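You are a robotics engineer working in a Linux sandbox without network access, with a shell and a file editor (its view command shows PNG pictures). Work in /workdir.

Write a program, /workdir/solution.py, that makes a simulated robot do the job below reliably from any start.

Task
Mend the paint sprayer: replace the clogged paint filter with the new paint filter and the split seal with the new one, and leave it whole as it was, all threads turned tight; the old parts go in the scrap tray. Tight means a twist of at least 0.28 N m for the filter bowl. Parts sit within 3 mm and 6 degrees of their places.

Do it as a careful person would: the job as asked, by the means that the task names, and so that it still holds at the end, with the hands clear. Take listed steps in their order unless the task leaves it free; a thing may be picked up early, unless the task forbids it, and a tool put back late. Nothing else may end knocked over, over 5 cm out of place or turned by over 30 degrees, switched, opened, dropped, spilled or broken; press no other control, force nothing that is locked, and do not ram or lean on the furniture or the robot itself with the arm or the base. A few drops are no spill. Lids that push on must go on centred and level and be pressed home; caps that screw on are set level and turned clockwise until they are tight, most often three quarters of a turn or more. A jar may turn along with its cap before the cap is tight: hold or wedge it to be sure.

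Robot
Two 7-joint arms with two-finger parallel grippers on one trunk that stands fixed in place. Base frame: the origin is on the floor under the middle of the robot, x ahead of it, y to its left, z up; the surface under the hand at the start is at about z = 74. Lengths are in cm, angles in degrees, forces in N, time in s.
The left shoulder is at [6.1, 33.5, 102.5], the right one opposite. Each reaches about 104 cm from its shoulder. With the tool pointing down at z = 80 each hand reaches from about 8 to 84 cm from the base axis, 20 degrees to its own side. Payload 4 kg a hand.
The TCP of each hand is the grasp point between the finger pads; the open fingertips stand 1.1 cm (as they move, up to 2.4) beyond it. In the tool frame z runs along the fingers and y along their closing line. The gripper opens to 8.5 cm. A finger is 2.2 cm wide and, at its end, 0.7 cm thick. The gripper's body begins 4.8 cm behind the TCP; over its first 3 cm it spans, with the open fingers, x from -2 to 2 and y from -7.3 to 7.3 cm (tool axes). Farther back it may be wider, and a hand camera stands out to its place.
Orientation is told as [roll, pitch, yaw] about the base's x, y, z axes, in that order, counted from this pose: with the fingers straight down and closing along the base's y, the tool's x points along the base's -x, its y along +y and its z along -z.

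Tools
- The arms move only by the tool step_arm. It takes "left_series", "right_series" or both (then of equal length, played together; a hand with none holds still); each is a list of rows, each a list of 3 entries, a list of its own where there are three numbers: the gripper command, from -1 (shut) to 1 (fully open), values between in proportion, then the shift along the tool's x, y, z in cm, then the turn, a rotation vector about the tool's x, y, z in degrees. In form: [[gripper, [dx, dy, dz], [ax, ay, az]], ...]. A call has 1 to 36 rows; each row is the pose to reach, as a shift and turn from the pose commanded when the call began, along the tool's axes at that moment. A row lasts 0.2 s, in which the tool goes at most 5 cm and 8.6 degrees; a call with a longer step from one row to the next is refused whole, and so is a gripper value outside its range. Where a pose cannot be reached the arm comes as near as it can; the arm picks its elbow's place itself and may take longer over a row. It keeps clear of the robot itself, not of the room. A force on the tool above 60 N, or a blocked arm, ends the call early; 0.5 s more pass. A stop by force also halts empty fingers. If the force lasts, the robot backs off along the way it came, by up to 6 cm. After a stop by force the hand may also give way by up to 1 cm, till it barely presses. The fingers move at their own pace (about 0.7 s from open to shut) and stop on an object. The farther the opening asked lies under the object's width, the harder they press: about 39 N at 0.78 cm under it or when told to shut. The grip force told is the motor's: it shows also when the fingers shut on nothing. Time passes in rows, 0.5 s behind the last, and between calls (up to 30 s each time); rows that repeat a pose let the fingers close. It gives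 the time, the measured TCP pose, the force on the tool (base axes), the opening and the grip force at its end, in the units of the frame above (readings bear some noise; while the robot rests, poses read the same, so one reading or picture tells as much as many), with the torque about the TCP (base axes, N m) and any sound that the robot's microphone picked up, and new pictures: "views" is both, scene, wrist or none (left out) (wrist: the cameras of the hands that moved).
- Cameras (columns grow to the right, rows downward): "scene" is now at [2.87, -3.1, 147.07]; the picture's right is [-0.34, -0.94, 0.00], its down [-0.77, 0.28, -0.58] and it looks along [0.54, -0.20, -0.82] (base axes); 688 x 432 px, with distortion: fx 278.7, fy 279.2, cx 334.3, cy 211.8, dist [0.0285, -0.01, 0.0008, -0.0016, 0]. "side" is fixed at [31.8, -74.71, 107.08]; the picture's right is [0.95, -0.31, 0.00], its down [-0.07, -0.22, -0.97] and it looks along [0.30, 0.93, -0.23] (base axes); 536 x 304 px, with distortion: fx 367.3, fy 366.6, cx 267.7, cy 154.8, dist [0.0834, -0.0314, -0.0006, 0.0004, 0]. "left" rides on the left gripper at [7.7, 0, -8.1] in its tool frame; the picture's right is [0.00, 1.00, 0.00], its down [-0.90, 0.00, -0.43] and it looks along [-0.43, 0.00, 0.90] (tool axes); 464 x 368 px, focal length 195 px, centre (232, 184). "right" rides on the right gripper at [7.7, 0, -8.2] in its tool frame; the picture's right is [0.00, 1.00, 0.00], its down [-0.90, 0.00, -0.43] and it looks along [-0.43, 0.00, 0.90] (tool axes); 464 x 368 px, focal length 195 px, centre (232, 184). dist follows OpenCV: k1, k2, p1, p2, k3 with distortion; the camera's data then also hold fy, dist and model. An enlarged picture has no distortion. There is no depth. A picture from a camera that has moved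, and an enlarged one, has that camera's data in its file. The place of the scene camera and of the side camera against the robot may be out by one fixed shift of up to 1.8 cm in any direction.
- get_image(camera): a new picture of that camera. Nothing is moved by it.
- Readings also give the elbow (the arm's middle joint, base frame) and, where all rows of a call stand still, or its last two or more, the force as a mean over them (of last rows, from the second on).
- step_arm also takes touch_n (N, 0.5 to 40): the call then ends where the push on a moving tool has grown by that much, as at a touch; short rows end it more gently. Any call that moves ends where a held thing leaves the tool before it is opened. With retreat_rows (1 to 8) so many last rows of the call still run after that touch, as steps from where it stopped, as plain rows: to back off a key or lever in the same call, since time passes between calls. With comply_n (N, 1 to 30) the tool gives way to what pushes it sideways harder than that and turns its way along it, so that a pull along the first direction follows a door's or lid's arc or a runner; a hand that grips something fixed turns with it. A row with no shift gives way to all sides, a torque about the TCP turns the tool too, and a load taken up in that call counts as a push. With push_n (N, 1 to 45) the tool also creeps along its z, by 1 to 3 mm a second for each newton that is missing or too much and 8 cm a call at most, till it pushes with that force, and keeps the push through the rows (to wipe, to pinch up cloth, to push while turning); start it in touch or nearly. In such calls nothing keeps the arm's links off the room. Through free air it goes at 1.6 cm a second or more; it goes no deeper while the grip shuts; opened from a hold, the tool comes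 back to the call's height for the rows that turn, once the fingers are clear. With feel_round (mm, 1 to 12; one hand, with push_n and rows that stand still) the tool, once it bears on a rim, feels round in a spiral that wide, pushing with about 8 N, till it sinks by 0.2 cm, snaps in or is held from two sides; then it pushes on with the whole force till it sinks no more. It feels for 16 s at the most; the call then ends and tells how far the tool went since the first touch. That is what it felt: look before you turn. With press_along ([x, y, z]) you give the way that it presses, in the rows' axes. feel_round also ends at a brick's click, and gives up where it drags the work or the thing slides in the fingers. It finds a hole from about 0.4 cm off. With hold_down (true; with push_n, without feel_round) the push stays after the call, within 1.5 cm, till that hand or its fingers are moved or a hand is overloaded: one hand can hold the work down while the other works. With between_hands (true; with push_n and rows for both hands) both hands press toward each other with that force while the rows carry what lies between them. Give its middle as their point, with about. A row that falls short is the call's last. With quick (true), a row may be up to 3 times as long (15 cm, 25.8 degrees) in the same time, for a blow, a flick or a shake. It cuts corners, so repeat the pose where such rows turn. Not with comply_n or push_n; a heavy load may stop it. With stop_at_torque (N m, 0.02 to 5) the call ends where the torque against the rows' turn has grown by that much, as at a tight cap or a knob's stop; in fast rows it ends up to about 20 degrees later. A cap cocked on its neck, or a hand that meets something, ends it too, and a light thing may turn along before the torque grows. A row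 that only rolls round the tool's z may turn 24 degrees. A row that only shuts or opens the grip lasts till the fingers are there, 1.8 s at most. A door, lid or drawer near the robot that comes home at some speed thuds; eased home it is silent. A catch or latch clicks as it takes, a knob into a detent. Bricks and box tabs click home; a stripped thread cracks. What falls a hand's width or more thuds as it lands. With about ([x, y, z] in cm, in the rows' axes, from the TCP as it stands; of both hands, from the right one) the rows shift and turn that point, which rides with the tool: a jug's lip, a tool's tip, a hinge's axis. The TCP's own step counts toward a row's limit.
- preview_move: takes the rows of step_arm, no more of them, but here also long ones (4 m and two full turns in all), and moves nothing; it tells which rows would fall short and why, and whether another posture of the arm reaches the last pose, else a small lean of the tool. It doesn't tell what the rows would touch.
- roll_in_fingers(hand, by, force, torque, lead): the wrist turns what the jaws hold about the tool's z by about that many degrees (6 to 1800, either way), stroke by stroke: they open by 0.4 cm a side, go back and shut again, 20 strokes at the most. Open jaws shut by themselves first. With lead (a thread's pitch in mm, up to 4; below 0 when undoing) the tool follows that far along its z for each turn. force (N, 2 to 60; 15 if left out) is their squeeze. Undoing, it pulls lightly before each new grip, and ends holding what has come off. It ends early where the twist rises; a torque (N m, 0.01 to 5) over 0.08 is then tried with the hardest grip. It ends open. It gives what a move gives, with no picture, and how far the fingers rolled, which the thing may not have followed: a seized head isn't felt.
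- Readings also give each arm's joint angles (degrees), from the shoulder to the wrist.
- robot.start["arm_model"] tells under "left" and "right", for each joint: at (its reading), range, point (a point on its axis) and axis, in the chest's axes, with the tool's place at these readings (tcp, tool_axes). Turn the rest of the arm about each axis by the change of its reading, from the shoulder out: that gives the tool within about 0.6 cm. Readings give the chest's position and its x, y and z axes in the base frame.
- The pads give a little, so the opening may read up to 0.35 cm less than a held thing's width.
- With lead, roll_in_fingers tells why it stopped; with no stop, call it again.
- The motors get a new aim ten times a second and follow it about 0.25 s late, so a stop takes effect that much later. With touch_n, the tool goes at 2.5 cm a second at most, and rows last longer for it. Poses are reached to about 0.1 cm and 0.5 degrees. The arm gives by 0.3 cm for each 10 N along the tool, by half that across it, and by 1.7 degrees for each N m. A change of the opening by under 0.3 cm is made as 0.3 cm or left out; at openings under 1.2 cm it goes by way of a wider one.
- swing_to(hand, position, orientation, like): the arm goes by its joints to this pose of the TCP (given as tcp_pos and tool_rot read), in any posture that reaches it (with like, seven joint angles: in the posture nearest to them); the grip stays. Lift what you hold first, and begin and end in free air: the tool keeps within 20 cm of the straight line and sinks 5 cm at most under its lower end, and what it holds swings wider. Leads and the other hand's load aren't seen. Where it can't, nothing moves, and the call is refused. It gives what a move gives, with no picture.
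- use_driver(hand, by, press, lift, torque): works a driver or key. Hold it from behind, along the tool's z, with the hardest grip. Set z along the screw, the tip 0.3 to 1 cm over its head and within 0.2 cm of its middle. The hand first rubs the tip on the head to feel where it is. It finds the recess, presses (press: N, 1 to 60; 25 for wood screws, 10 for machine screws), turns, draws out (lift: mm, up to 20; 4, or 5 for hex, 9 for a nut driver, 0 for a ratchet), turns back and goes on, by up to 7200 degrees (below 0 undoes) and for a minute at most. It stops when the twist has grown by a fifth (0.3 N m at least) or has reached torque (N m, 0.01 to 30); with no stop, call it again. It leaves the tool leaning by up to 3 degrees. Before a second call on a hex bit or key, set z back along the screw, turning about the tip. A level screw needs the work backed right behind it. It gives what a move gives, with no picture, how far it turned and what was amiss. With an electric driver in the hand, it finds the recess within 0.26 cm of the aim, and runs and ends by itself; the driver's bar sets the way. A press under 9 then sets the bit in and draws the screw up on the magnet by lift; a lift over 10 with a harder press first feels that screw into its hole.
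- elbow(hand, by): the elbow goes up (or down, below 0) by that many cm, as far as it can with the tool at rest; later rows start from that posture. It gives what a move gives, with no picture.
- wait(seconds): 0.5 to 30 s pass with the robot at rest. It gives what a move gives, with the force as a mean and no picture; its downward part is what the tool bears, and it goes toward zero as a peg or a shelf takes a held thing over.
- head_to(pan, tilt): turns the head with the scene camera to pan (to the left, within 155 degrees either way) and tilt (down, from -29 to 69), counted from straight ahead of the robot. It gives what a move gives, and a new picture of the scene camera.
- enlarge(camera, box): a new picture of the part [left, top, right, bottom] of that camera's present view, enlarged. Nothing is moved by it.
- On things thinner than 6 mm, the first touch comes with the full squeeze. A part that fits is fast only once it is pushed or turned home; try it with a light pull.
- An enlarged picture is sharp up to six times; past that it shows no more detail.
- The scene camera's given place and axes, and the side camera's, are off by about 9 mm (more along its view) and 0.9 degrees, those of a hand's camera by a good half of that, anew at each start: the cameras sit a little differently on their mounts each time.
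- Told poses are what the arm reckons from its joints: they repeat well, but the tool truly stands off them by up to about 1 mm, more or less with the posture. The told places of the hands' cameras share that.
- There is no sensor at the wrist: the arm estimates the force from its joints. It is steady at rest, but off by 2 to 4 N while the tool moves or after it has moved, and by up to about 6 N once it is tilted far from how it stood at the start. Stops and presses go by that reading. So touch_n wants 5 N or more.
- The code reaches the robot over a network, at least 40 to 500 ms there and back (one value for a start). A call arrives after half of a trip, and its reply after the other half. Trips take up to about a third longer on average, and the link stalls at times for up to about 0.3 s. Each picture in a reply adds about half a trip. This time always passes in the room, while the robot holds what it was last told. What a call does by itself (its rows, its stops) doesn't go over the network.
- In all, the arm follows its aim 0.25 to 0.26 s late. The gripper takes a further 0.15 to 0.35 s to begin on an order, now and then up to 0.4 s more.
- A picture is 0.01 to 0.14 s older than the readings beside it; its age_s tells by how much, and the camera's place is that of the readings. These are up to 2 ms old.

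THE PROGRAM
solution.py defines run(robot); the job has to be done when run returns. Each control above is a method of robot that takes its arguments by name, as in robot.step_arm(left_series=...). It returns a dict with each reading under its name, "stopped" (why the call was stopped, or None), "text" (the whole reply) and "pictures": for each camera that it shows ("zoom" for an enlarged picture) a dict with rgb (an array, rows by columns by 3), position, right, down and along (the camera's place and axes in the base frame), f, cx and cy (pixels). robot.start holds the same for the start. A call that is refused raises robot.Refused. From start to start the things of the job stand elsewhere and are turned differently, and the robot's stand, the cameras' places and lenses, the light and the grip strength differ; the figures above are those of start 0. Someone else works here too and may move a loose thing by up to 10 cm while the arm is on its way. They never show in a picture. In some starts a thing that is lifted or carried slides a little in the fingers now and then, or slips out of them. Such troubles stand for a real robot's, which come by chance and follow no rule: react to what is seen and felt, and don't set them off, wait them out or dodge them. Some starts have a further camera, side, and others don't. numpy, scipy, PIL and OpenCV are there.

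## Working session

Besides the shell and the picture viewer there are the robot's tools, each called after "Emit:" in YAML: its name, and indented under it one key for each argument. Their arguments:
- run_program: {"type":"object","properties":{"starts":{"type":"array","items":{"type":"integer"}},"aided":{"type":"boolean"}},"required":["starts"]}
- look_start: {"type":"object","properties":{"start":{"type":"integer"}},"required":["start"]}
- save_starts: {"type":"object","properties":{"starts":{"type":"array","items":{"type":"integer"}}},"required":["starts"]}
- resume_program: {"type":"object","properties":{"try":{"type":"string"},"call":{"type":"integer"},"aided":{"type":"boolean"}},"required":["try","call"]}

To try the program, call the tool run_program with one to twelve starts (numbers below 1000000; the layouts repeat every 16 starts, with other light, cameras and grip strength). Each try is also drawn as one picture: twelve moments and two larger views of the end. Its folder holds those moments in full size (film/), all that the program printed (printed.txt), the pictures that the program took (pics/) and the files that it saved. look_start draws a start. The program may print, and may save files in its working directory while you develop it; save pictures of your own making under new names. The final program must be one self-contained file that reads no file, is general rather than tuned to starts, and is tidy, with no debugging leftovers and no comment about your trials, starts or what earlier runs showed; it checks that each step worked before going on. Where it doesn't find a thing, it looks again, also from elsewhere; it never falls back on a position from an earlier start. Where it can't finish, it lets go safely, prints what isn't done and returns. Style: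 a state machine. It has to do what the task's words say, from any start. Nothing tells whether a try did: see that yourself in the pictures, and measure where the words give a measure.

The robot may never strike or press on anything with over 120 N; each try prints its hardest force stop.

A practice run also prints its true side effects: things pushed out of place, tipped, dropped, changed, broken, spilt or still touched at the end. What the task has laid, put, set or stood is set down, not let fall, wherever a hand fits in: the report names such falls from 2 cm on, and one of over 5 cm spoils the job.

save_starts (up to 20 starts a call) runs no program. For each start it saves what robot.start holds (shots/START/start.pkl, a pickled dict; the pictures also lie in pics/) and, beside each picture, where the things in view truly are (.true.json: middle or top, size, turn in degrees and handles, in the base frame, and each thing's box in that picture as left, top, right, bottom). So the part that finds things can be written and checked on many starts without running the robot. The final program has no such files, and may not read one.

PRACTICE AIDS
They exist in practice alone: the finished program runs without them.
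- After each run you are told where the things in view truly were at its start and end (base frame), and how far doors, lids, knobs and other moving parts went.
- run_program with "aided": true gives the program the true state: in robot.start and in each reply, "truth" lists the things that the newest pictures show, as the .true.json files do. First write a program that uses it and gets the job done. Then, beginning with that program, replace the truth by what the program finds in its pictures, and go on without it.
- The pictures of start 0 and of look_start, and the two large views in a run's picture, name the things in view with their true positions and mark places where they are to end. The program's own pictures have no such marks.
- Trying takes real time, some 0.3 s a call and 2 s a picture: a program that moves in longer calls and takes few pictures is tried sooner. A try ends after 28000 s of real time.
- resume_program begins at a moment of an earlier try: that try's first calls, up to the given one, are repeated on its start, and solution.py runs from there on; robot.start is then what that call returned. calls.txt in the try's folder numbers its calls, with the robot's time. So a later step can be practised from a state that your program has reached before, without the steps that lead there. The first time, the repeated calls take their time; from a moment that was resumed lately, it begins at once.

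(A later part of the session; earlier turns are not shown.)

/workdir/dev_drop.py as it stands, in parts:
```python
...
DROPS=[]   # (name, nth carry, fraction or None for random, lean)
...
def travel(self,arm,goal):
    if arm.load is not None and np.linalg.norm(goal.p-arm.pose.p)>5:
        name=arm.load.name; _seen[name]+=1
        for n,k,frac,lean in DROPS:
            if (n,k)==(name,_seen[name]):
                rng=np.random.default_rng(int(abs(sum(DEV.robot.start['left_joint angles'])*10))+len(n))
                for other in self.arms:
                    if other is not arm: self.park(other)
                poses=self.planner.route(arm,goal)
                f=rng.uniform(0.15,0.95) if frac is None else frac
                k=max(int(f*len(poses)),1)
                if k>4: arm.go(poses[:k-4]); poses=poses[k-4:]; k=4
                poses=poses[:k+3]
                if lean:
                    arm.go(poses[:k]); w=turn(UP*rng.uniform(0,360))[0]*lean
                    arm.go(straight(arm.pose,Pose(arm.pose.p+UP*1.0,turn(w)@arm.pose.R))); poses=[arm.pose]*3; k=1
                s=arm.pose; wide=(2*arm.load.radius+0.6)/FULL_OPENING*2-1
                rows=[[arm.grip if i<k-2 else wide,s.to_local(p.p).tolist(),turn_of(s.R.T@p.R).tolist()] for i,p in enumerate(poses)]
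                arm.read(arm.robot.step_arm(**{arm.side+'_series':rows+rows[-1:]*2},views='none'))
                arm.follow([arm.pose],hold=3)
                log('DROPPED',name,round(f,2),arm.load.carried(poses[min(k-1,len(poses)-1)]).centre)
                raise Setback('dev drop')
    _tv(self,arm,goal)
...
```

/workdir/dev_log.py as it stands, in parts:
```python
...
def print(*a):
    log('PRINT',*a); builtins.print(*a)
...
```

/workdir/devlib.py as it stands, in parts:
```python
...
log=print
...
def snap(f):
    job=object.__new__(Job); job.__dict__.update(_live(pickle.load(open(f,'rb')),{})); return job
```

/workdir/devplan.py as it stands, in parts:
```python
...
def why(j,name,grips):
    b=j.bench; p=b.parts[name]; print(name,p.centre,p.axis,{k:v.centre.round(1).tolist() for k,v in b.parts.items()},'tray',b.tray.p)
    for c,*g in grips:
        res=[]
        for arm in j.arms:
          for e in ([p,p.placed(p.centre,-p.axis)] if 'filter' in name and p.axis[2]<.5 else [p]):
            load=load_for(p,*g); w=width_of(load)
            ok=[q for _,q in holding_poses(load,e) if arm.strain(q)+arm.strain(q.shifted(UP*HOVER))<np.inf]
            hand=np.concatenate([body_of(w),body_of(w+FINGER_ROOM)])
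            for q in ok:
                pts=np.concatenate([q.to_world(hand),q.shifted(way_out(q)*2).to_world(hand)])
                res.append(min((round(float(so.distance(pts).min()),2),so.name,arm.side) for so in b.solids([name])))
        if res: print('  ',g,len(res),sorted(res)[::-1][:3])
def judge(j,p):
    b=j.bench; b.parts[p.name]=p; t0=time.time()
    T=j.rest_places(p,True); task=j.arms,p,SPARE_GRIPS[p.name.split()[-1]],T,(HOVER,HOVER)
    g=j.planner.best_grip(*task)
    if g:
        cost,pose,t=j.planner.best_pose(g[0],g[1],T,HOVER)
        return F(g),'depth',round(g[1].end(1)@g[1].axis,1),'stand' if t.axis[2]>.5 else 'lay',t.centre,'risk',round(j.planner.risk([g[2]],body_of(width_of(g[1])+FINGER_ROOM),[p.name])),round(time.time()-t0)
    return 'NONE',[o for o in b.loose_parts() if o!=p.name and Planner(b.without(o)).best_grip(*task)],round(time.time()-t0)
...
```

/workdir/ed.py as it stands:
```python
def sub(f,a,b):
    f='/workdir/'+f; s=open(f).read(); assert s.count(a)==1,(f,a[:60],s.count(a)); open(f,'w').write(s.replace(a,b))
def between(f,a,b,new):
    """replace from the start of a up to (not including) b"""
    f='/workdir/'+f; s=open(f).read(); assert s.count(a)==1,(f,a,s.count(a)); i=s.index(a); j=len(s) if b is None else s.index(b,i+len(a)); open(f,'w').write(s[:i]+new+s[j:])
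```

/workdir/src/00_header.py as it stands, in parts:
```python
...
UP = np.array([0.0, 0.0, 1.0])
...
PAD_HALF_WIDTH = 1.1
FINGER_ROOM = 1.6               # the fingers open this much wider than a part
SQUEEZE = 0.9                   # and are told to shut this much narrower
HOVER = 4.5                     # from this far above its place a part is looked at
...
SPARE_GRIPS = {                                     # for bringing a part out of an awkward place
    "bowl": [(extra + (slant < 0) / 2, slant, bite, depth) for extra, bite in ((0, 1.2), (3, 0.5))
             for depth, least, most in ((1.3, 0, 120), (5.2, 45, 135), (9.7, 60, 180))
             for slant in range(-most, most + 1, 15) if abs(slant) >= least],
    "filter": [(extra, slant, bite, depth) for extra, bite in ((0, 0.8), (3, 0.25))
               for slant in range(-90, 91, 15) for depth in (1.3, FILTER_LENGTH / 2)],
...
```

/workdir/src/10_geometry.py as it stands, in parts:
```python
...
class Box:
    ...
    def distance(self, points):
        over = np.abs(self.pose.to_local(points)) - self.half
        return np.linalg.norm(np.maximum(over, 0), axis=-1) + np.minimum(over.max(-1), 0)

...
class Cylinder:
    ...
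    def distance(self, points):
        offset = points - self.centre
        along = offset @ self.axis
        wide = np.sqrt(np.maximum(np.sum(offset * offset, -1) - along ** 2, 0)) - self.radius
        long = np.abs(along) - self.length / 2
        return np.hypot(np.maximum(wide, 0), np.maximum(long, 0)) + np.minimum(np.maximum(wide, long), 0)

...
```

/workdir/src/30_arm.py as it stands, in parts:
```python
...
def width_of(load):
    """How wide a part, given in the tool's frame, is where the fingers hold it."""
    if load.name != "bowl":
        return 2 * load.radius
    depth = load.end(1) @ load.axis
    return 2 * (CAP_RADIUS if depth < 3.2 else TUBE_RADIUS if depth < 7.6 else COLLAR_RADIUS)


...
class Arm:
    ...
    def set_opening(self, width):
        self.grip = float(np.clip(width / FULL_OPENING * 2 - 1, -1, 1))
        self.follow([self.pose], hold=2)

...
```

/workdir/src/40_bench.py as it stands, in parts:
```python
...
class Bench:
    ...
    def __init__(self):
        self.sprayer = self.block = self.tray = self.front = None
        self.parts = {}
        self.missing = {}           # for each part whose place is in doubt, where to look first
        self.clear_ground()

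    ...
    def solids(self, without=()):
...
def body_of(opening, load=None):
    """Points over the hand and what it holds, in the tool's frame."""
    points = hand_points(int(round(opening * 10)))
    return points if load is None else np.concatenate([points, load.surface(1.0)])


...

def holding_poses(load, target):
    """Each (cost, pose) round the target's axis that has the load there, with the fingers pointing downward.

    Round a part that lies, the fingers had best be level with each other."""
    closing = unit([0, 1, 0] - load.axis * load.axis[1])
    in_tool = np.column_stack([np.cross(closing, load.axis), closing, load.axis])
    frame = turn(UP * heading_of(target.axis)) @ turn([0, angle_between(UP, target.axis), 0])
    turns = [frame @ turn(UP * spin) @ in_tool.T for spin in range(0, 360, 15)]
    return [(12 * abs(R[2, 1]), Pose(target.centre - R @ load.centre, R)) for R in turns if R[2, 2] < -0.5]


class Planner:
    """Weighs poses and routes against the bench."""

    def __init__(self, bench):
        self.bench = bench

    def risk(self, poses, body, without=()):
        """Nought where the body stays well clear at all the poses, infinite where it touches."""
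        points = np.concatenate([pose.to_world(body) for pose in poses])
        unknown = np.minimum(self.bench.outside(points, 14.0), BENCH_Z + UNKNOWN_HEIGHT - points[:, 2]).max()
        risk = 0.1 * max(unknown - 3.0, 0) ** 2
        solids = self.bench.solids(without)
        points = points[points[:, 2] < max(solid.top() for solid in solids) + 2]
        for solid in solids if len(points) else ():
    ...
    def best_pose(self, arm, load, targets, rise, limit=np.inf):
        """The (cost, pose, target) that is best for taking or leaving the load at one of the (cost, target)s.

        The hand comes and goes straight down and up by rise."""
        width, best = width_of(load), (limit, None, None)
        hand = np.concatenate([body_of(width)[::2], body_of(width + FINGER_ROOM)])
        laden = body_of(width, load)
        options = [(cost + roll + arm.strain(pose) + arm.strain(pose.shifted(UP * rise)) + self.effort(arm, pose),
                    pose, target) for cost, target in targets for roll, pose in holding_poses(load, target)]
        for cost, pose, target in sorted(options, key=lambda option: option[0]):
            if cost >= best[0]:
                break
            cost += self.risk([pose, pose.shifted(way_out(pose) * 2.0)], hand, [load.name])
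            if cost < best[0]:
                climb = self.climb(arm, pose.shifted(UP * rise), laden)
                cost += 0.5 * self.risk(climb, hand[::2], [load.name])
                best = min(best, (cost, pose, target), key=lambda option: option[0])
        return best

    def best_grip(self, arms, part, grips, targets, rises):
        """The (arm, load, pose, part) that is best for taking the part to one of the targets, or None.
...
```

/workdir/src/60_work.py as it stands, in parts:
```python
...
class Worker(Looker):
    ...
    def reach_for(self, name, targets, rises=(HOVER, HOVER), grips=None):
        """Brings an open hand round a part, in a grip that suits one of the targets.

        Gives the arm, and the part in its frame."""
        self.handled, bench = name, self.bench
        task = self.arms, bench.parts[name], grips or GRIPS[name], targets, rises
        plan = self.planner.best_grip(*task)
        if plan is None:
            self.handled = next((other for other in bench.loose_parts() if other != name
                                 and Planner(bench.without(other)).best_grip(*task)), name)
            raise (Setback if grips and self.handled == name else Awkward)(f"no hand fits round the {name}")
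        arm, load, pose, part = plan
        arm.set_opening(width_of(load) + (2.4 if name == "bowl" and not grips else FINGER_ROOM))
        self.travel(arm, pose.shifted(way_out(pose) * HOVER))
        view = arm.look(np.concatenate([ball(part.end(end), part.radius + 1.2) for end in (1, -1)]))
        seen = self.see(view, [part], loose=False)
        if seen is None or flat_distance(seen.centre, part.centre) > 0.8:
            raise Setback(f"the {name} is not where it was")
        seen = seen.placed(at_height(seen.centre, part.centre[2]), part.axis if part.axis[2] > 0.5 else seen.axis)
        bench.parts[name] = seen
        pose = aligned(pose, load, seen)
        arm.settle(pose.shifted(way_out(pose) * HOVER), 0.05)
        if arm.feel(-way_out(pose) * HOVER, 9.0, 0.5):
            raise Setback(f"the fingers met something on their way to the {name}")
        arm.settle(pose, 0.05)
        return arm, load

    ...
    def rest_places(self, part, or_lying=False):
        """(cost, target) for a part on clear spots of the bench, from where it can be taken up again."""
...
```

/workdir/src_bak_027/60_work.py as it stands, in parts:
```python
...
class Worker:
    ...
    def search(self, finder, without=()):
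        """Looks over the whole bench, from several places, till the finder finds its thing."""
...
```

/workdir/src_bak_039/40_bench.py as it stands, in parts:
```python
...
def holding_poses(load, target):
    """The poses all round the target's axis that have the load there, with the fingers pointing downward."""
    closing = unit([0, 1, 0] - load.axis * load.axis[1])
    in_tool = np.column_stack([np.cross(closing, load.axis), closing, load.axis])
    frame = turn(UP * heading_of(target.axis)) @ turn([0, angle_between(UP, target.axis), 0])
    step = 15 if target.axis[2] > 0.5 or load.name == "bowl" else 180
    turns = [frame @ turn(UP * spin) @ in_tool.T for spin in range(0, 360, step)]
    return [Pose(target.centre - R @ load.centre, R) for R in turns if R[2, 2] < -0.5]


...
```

```bash
cd /workdir && cat > t43.py <<'E'
from devplan import *
j=snap('runs/049_start1/snap_299_bring_out.pkl'); print(j.bench.sprayer.p,j.bench.block.p); why(j,'new seal',SPARE_GRIPS['seal']); print(judge(j,j.bench.parts['new seal']))
E
timeout 570 python t43.py; grep -n "seal" runs/049_start1/log.txt | sed -n 1,200p | grep -E "DROPPED|LOCATED|PRINT" | cut -c1-200 | head; grep -E "DROPPED|LOCATED.*(seal|filter)|PRINT" runs/049_start2/log.txt runs/049_start7/log.txt runs/049_start4/log.txt| cut -c1-200 | grep -v "dev drop"
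```

```text
[58.99  5.03 74.  ] [66.56 -7.4  74.  ]
new seal [61.   -1.42 74.24] [0. 0. 1.] {'old filter': [56.1, -8.2, 75.6], 'old seal': [49.5, -2.9, 74.6], 'new seal': [61.0, -1.4, 74.2], 'new filter': [64.4, 1.5, 77.6], 'bowl': [68.4, 7.5, 79.4]} tray [51.51 -6.92 74.  ]
   [0, 0.1] 40 [(-0.2, 'tray', 'left'), (-0.21, 'tray', 'right'), (-0.21, 'tray', 'right')]
   [12, 0.1] 40 [(-0.18, 'tray', 'right'), (-0.18, 'tray', 'left'), (-0.24, 'tray', 'right')]
   [-12, 0.1] 42 [(-0.18, 'tray', 'right'), (-0.18, 'tray', 'left'), (-0.24, 'tray', 'right')]
   [0, 0.6] 40 [(-0.36, 'bench', 'right'), (-0.36, 'bench', 'right'), (-0.36, 'bench', 'right')]
   [12, 0.55] 40 [(-0.53, 'bench', 'right'), (-0.53, 'bench', 'right'), (-0.53, 'bench', 'right')]
   [-12, 0.55] 43 [(-0.53, 'bench', 'right'), (-0.53, 'bench', 'right'), (-0.53, 'bench', 'right')]
   [22, 0.5] 29 [(-0.64, 'bench', 'right'), (-0.64, 'bench', 'right'), (-0.64, 'bench', 'right')]
   [-22, 0.5] 29 [(-0.64, 'bench', 'right'), (-0.64, 'bench', 'right'), (-0.64, 'bench', 'right')]
   [0, 0.1] 40 [(-0.2, 'tray', 'left'), (-0.21, 'tray', 'right'), (-0.21, 'tray', 'right')]
('NONE', [], 5)
109:[247  657.1  64.4] DROPPED old seal 0.86 [49.5  -6.02 80.02]
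110:[247  657.1  64.4] PRINT scrap_seal: dev drop
116:[255  673.4  65.7] LOCATED old seal True [49.66 -2.95 74.64] [0. 0. 1.] truth ([49.6, -3.0, 74.6], 0)
135:[281  732.8  75.1] DROPPED new seal 0.86 [58.97  4.9  85.58]
136:[281  732.8  75.1] PRINT fit_seal: dev drop
142:[289  750.7  77.4] LOCATED new seal True [61.   -1.42 74.24] [0. 0. 1.] truth ([60.9, -1.5, 74.2], 180)
159:[299  771.9  86.4] PRINT fit_seal: no hand fits round the new seal
162:[301  779.1  92.4] PRINT bring_out: no hand fits round the new seal
168:[308  799.3  94.8] LOCATED new seal True [61.02 -1.41 74.24] [0. 0. 1.] truth ([60.9, -1.5, 74.2], 180)
185:[319  824.0 103.7] PRINT fit_seal: no hand fits round the new seal
runs/049_start2/log.txt:[ 51   87.0   6.4] LOCATED new filter True [ 75.58 -10.94  77.6 ] [0. 0. 1.] truth ([75.7, -11.0, 77.6], 0)
runs/049_start2/log.txt:[ 73  261.7   8.2] DROPPED bowl 0.93 [72.87 35.09 83.86]
runs/049_start2/log.txt:[100  319.5  21.7] LOCATED old filter True [58.92 10.06 84.4 ] [0. 0. 1.] truth ([59.0, 10.0, 84.4], 0)
runs/049_start2/log.txt:[105  330.8  23.1] LOCATED new filter True [ 75.69 -10.93  77.6 ] [0. 0. 1.] truth ([75.7, -11.0, 77.6], 0)
runs/049_start2/log.txt:[177  473.1  32.6] DROPPED old filter 0.86 [69.51 12.85 81.57]
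runs/049_start2/log.txt:[185  490.2  36.4] LOCATED old filter True [73.27 13.43 75.58] [0.29 0.96 0.  ] truth ([73.4, 13.3, 75.6], 90)
runs/049_start2/log.txt:[192  506.3  39.0] LOCATED new filter True [ 75.69 -10.92  77.6 ] [0. 0. 1.] truth ([75.7, -11.0, 77.6], 0)
runs/049_start2/log.txt:[209  546.3  45.3] DROPPED old seal 0.43 [63.81 10.25 83.98]
runs/049_start2/log.txt:[237  596.8  50.1] LOCATED old seal False   truth ([62.8, 10.1, 76.0], 68)
runs/049_start2/log.txt:[237  596.8  50.1] PRINT The old seal does not show anywhere.
runs/049_start2/log.txt:[244  611.2  52.5] LOCATED new filter True [ 75.69 -10.88  77.6 ] [0. 0. 1.] truth ([75.7, -11.0, 77.6], 0)
runs/049_start2/log.txt:[264  647.2  58.1] DROPPED new seal 0.43 [60.52  7.52 84.64]
runs/049_start2/log.txt:[272  663.7  60.2] LOCATED new seal True [60.96 -3.22 74.24] [0. 0. 1.] truth ([61.1, -3.2, 74.2], 0)
runs/049_start2/log.txt:[278  673.5  63.1] LOCATED new filter True [ 75.55 -10.95  77.6 ] [0. 0. 1.] truth ([75.7, -11.0, 77.6], 0)
runs/049_start2/log.txt:[328  782.9  69.3] DROPPED new filter 0.86 [58.87  9.95 88.91]
runs/049_start2/log.txt:[364  850.5  77.7] LOCATED new filter False   truth ([49.2, 12.3, 1.2], 90)
runs/049_start2/log.txt:[364  850.5  77.7] PRINT The new filter does not show anywhere.
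runs/049_start2/log.txt:[374  874.1  83.2] PRINT Not done: the split seal is not in the tray; the new filter is not fitted; the bowl is not on; the bowl is not tight.
runs/049_start7/log.txt:[ 52  106.2   6.9] LOCATED new filter True [56.6  32.39 78.4 ] [0. 0. 1.] truth ([56.6, 32.3, 78.4], 0)
runs/049_start7/log.txt:[ 68  274.1   8.4] DROPPED bowl 0.21 [62.45 25.83 95.92]
runs/049_start7/log.txt:[125  402.9  46.3] LOCATED old filter False   truth None
runs/049_start7/log.txt:[125  402.9  46.3] PRINT The old filter does not show anywhere.
runs/049_start7/log.txt:[129  412.3  47.9] LOCATED new filter True [56.61 32.39 78.4 ] [0. 0. 1.] truth ([56.6, 32.3, 78.4], 0)
runs/049_start7/log.txt:[160  478.6  55.3] PRINT scrap_seal: the old seal is not where it was
runs/049_start7/log.txt:[177  507.6  60.5] LOCATED old seal True [64.61 24.97 74.71] [ 0.18 -0.03  0.98] truth ([64.6, 24.9, 74.7], 167)
runs/049_start7/log.txt:[183  519.8  62.6] LOCATED new filter True [56.57 32.4  78.4 ] [0. 0. 1.] truth ([56.6, 32.3, 78.4], 0)
runs/049_start7/log.txt:[202  561.5  68.7] DROPPED old seal 0.66 [57.5   9.88 82.38]
runs/049_start7/log.txt:[212  580.0  70.6] LOCATED old seal True [61.65 16.9  74.23] [0.23 0.   0.97] truth ([61.8, 16.9, 74.2], 0)
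runs/049_start7/log.txt:[218  590.8  72.6] LOCATED new filter True [56.58 32.42 78.4 ] [0. 0. 1.] truth ([56.6, 32.3, 78.4], 0)
runs/049_start7/log.txt:[222  600.5  77.3] PRINT scrap_seal: no hand fits round the old seal
runs/049_start7/log.txt:[224  606.4  81.7] PRINT bring_out: no hand fits round the old seal
runs/049_start7/log.txt:[235  629.2  85.0] LOCATED old seal True [61.92 16.93 74.24] [0. 0. 1.] truth ([61.8, 16.9, 74.2], 0)
runs/049_start7/log.txt:[241  641.1  87.0] LOCATED new filter True [56.6  32.37 78.4 ] [0. 0. 1.] truth ([56.6, 32.3, 78.4], 0)
runs/049_start7/log.txt:[285  726.9  95.3] DROPPED new seal 0.66 [59.03 25.01 85.53]
runs/049_start7/log.txt:[293  743.1  97.5] LOCATED new seal True [63.07 18.74 74.24] [0. 0. 1.] truth ([63.0, 18.7, 74.2], 0)
runs/049_start7/log.txt:[299  757.1  99.8] LOCATED new filter True [56.61 32.36 78.4 ] [0. 0. 1.] truth ([56.6, 32.3, 78.4], 0)
runs/049_start7/log.txt:[341  835.9 106.1] DROPPED new filter 0.94 [58.91 25.   88.93]
runs/049_start7/log.txt:[371  893.6 118.7] LOCATED new filter True [50.65 31.48 75.18] [ 0.95 -0.3   0.  ] truth ([50.7, 31.4, 75.2], 90)
runs/049_start7/log.txt:[377  907.1 123.3] PRINT fit_filter: no hand fits round the new filter
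runs/049_start7/log.txt:[442 1032.8 132.4] DROPPED bowl 0.21 [49.04 43.95 93.5 ]
runs/049_start7/log.txt:[456 1057.4 137.0] LOCATED new filter True [58.96 25.05 84.54] [0.01 0.   1.  ] truth ([58.9, 25.0, 84.4], 178)
runs/049_start7/log.txt:[522 1324.4 145.0] PRINT Not done: the clogged filter is not in the tray.
runs/049_start4/log.txt:[ 51   95.7   7.7] LOCATED new filter True [72.02  1.11 75.18] [-0.  1.  0.] truth ([72.0, 1.2, 75.2], 90)
runs/049_start4/log.txt:[ 69  274.6   9.3] DROPPED bowl 0.51 [64.9   7.23 95.94]
runs/049_start4/log.txt:[ 88  315.5  16.7] LOCATED old filter True [58.98  5.   84.4 ] [0. 0. 1.] truth ([59.0, 5.0, 84.4], 0)
runs/049_start4/log.txt:[ 92  323.1  19.1] LOCATED new filter True [69.4  -2.03 75.18] [-0.92  0.38  0.  ] truth ([69.4, -2.0, 75.2], 90)
runs/049_start4/log.txt:[159  464.6  33.1] DROPPED old filter 0.22 [57.09 -3.75 84.72]
runs/049_start4/log.txt:[167  482.3  38.3] LOCATED old filter True [58.27 -5.31 75.18] [-0.03  1.    0.  ] truth ([58.3, -5.3, 75.2], 90)
runs/049_start4/log.txt:[173  494.7  40.8] LOCATED new filter True [69.28 -2.06 75.18] [ 0.92 -0.4   0.  ] truth ([69.4, -2.0, 75.2], 90)
runs/049_start4/log.txt:[216  573.2  49.3] DROPPED old seal 0.47 [53.02 -8.29 82.06]
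runs/049_start4/log.txt:[224  590.2  51.3] LOCATED old seal True [53.23 -4.54 74.24] [0. 0. 1.] truth ([53.3, -4.5, 74.2], 0)
runs/049_start4/log.txt:[230  602.8  54.7] LOCATED new filter True [69.31 -2.07 75.18] [-0.92  0.4   0.  ] truth ([69.4, -2.0, 75.2], 90)
runs/049_start4/log.txt:[276  684.8  62.2] DROPPED new seal 0.47 [60.45  2.46 84.62]
runs/049_start4/log.txt:[284  702.8  64.4] LOCATED new seal True [63.58 -1.22 74.24] [0. 0. 1.] truth ([63.5, -1.2, 74.2], 0)
runs/049_start4/log.txt:[290  715.0  68.0] LOCATED new filter True [69.38 -2.12 75.18] [-0.92  0.39  0.  ] truth ([69.4, -2.0, 75.2], 90)
runs/049_start4/log.txt:[321  772.1  73.9] PRINT fit_filter: no hand fits round the new filter
runs/049_start4/log.txt:[338  811.3  80.1] DROPPED new filter 0.22 [69.77  0.91 79.43]
runs/049_start4/log.txt:[346  828.7  82.6] LOCATED new filter True [68.93 -0.51 75.18] [ 1.   -0.03  0.  ] truth ([68.9, -0.4, 75.2], 90)
runs/049_start4/log.txt:[352  842.5  88.6] PRINT fit_filter: no hand fits round the new filter
runs/049_start4/log.txt:[417  972.7 101.0] DROPPED bowl 0.51 [53.98 12.51 95.91]
runs/049_start4/log.txt:[453 1062.4 125.4] PRINT The bowl does not show anywhere.
runs/049_start4/log.txt:[460 1075.8 128.3] LOCATED new filter True [58.96  5.01 84.48] [0.01 0.   1.  ] truth ([59.0, 5.0, 84.4], 0)
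runs/049_start4/log.txt:[463 1083.6 128.3] PRINT Not done: the bowl is not on; the bowl is not tight.
```

```bash
cd /workdir && cat > /tmp/e3.py <<'E'
import sys; sys.path.insert(0,'/workdir')
from ed import *
sub('src/00_header.py','''FINGER_ROOM = 1.6               # the fingers open this much wider than a part
''','''FINGER_ROOM, TIGHT_ROOM = 1.6, 0.8              # the fingers open this much wider than a part
''')
sub('src/00_header.py','''SQUEEZE = 0.9                   # and are told''','''SQUEEZE = 0.9                   # and are told''')
sub('src/40_bench.py','''    def __init__(self, bench):
        self.bench = bench
''','''    def __init__(self, bench, finger_room=FINGER_ROOM):
        self.bench, self.finger_room = bench, finger_room
''')
sub('src/40_bench.py','body_of(width + FINGER_ROOM)])','body_of(width + self.finger_room)])')
sub('src/60_work.py','''        plan = self.planner.best_grip(*task)
        if plan is None:
''','''        plan, room = self.planner.best_grip(*task), 2.4 if name == "bowl" and not grips else FINGER_ROOM
        if plan is None and grips:
            plan, room = Planner(bench, TIGHT_ROOM).best_grip(*task), TIGHT_ROOM
        if plan is None:
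''')
sub('src/60_work.py','''        arm.set_opening(width_of(load) + (2.4 if name == "bowl" and not grips else FINGER_ROOM))
''','''        arm.set_opening(width_of(load) + room)
''')
E
python /tmp/e3.py; cat > t43.py <<'E'
from devplan import *
j=snap('runs/049_start1/snap_299_bring_out.pkl'); j.planner=Planner(j.bench,TIGHT_ROOM); print(judge(j,j.bench.parts['new seal']))
E
python t43.py
cat > x_bowl2.py <<'E'
_run=run
def run(robot):
    DROPS.append(('bowl',1,None,0))
    _run(robot)
E
sed -i 's/wide=(2\*arm.load.radius+0.6)/wide=(width_of(arm.load)+0.6)/' dev_drop.py
cat > rep.py <<'E'
import sys,glob,re
for d in sorted(glob.glob(f'/workdir/runs/{sys.argv[1]}_start*'),key=lambda d:int(d.split('start')[-1])):
    print('==',d.split('/')[-1]); last=None
    for l in open(d+'/log.txt'):
        if re.search(sys.argv[2] if len(sys.argv)>2 else r'DROPPED|PRINT|Traceback|Error|STATE bring_out',l) and 'dev drop' not in l or 'LOCATED' in l and ('False' in l or last and last in l):
            print('  ',l.rstrip()[:190]); m=re.search(r'DROPPED ([a-z ]+) \d',l); last=m[1] if m else None if 'LOCATED' in l else last
E
./build.sh dev_drop.py x_bowl2.py
```

```text
('NONE', [], 5)
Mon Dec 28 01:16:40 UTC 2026
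```

```bash
cd /workdir && sed -i 's/body_of(w+FINGER_ROOM)\])/body_of(w+j.planner.finger_room)])/' devplan.py && cat > t43.py <<'E'
from devplan import *
j=snap('runs/049_start1/snap_299_bring_out.pkl'); j.planner=Planner(j.bench,TIGHT_ROOM); why(j,'new seal',SPARE_GRIPS['seal'][:3]); b=j.bench
print(b.tray.R[:,0],b.block.R[:,0]); p=b.parts['new seal']; print([(s.name,round(float(s.distance(p.centre+UP*.3)),1)) for s in b.solids() if s.distance(p.centre+UP*.3)<7])
print(len(j.rest_places(p,True)))
E
python t43.py
```

```text
new seal [61.   -1.42 74.24] [0. 0. 1.] {'old filter': [56.1, -8.2, 75.6], 'old seal': [49.5, -2.9, 74.6], 'new seal': [61.0, -1.4, 74.2], 'new filter': [64.4, 1.5, 77.6], 'bowl': [68.4, 7.5, 79.4]} tray [51.51 -6.92 74.  ]
   [0, 0.1] 40 [(-0.01, 'tray', 'left'), (-0.21, 'tray', 'right'), (-0.21, 'tray', 'right')]
   [12, 0.1] 40 [(-0.15, 'tray', 'right'), (-0.15, 'tray', 'left'), (-0.23, 'tray', 'right')]
   [-12, 0.1] 42 [(-0.15, 'tray', 'right'), (-0.15, 'tray', 'left'), (-0.23, 'tray', 'right')]
[-0.1   0.99  0.  ] [ 1. -0.  0.]
[('bench', 0.5), ('plate', 2.7), ('manifold', 3.8), ('neck', 6.2), ('block', 3.9), ('peg', 6.4), ('tray', 3.8), ('tray', 3.5), ('old filter', 5.1), ('new seal', 0.1), ('new filter', 3.3)]
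10
```

```bash
cd /workdir && cat > /tmp/e4.py <<'E'
import sys; sys.path.insert(0,'/workdir')
from ed import *
sub('src/40_bench.py','''    """Weighs poses and routes against the bench."""

    def __init__(self, bench, finger_room=FINGER_ROOM):
        self.bench, self.finger_room = bench, finger_room
''','''    """Weighs poses and routes against the bench; for a cramped place, more finely and with less room to spare."""

    def __init__(self, bench, cramped=False):
        self.bench = bench
        self.finger_room, self.spin_step = (TIGHT_ROOM, 5) if cramped else (FINGER_ROOM, 15)
''')
sub('src/40_bench.py','def holding_poses(load, target):','def holding_poses(load, target, step):')
sub('src/40_bench.py','for spin in range(0, 360, 15)]','for spin in range(0, 360, step)]')
sub('src/40_bench.py','''                    pose, target) for cost, target in targets for roll, pose in holding_poses(load, target)]''','''                    pose, target)
                   for cost, target in targets for roll, pose in holding_poses(load, target, self.spin_step)]''')
sub('src/60_work.py','Planner(bench, TIGHT_ROOM)','Planner(bench, cramped=True)')
sub('devplan.py','holding_poses(load,e)','holding_poses(load,e,j.planner.spin_step)')
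E
python /tmp/e4.py; cat > t43.py <<'E'
from devplan import *
j=snap('runs/049_start1/snap_299_bring_out.pkl'); j.planner=Planner(j.bench,True); print(judge(j,j.bench.parts['new seal']))
E
cat >> devlib.py <<'E'
Planner.finger_room,Planner.spin_step=FINGER_ROOM,15
E
python t43.py; ./build.sh dev_drop.py x_bowl2.py
```

```text
('NONE', [], 12)
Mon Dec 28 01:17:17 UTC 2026
```

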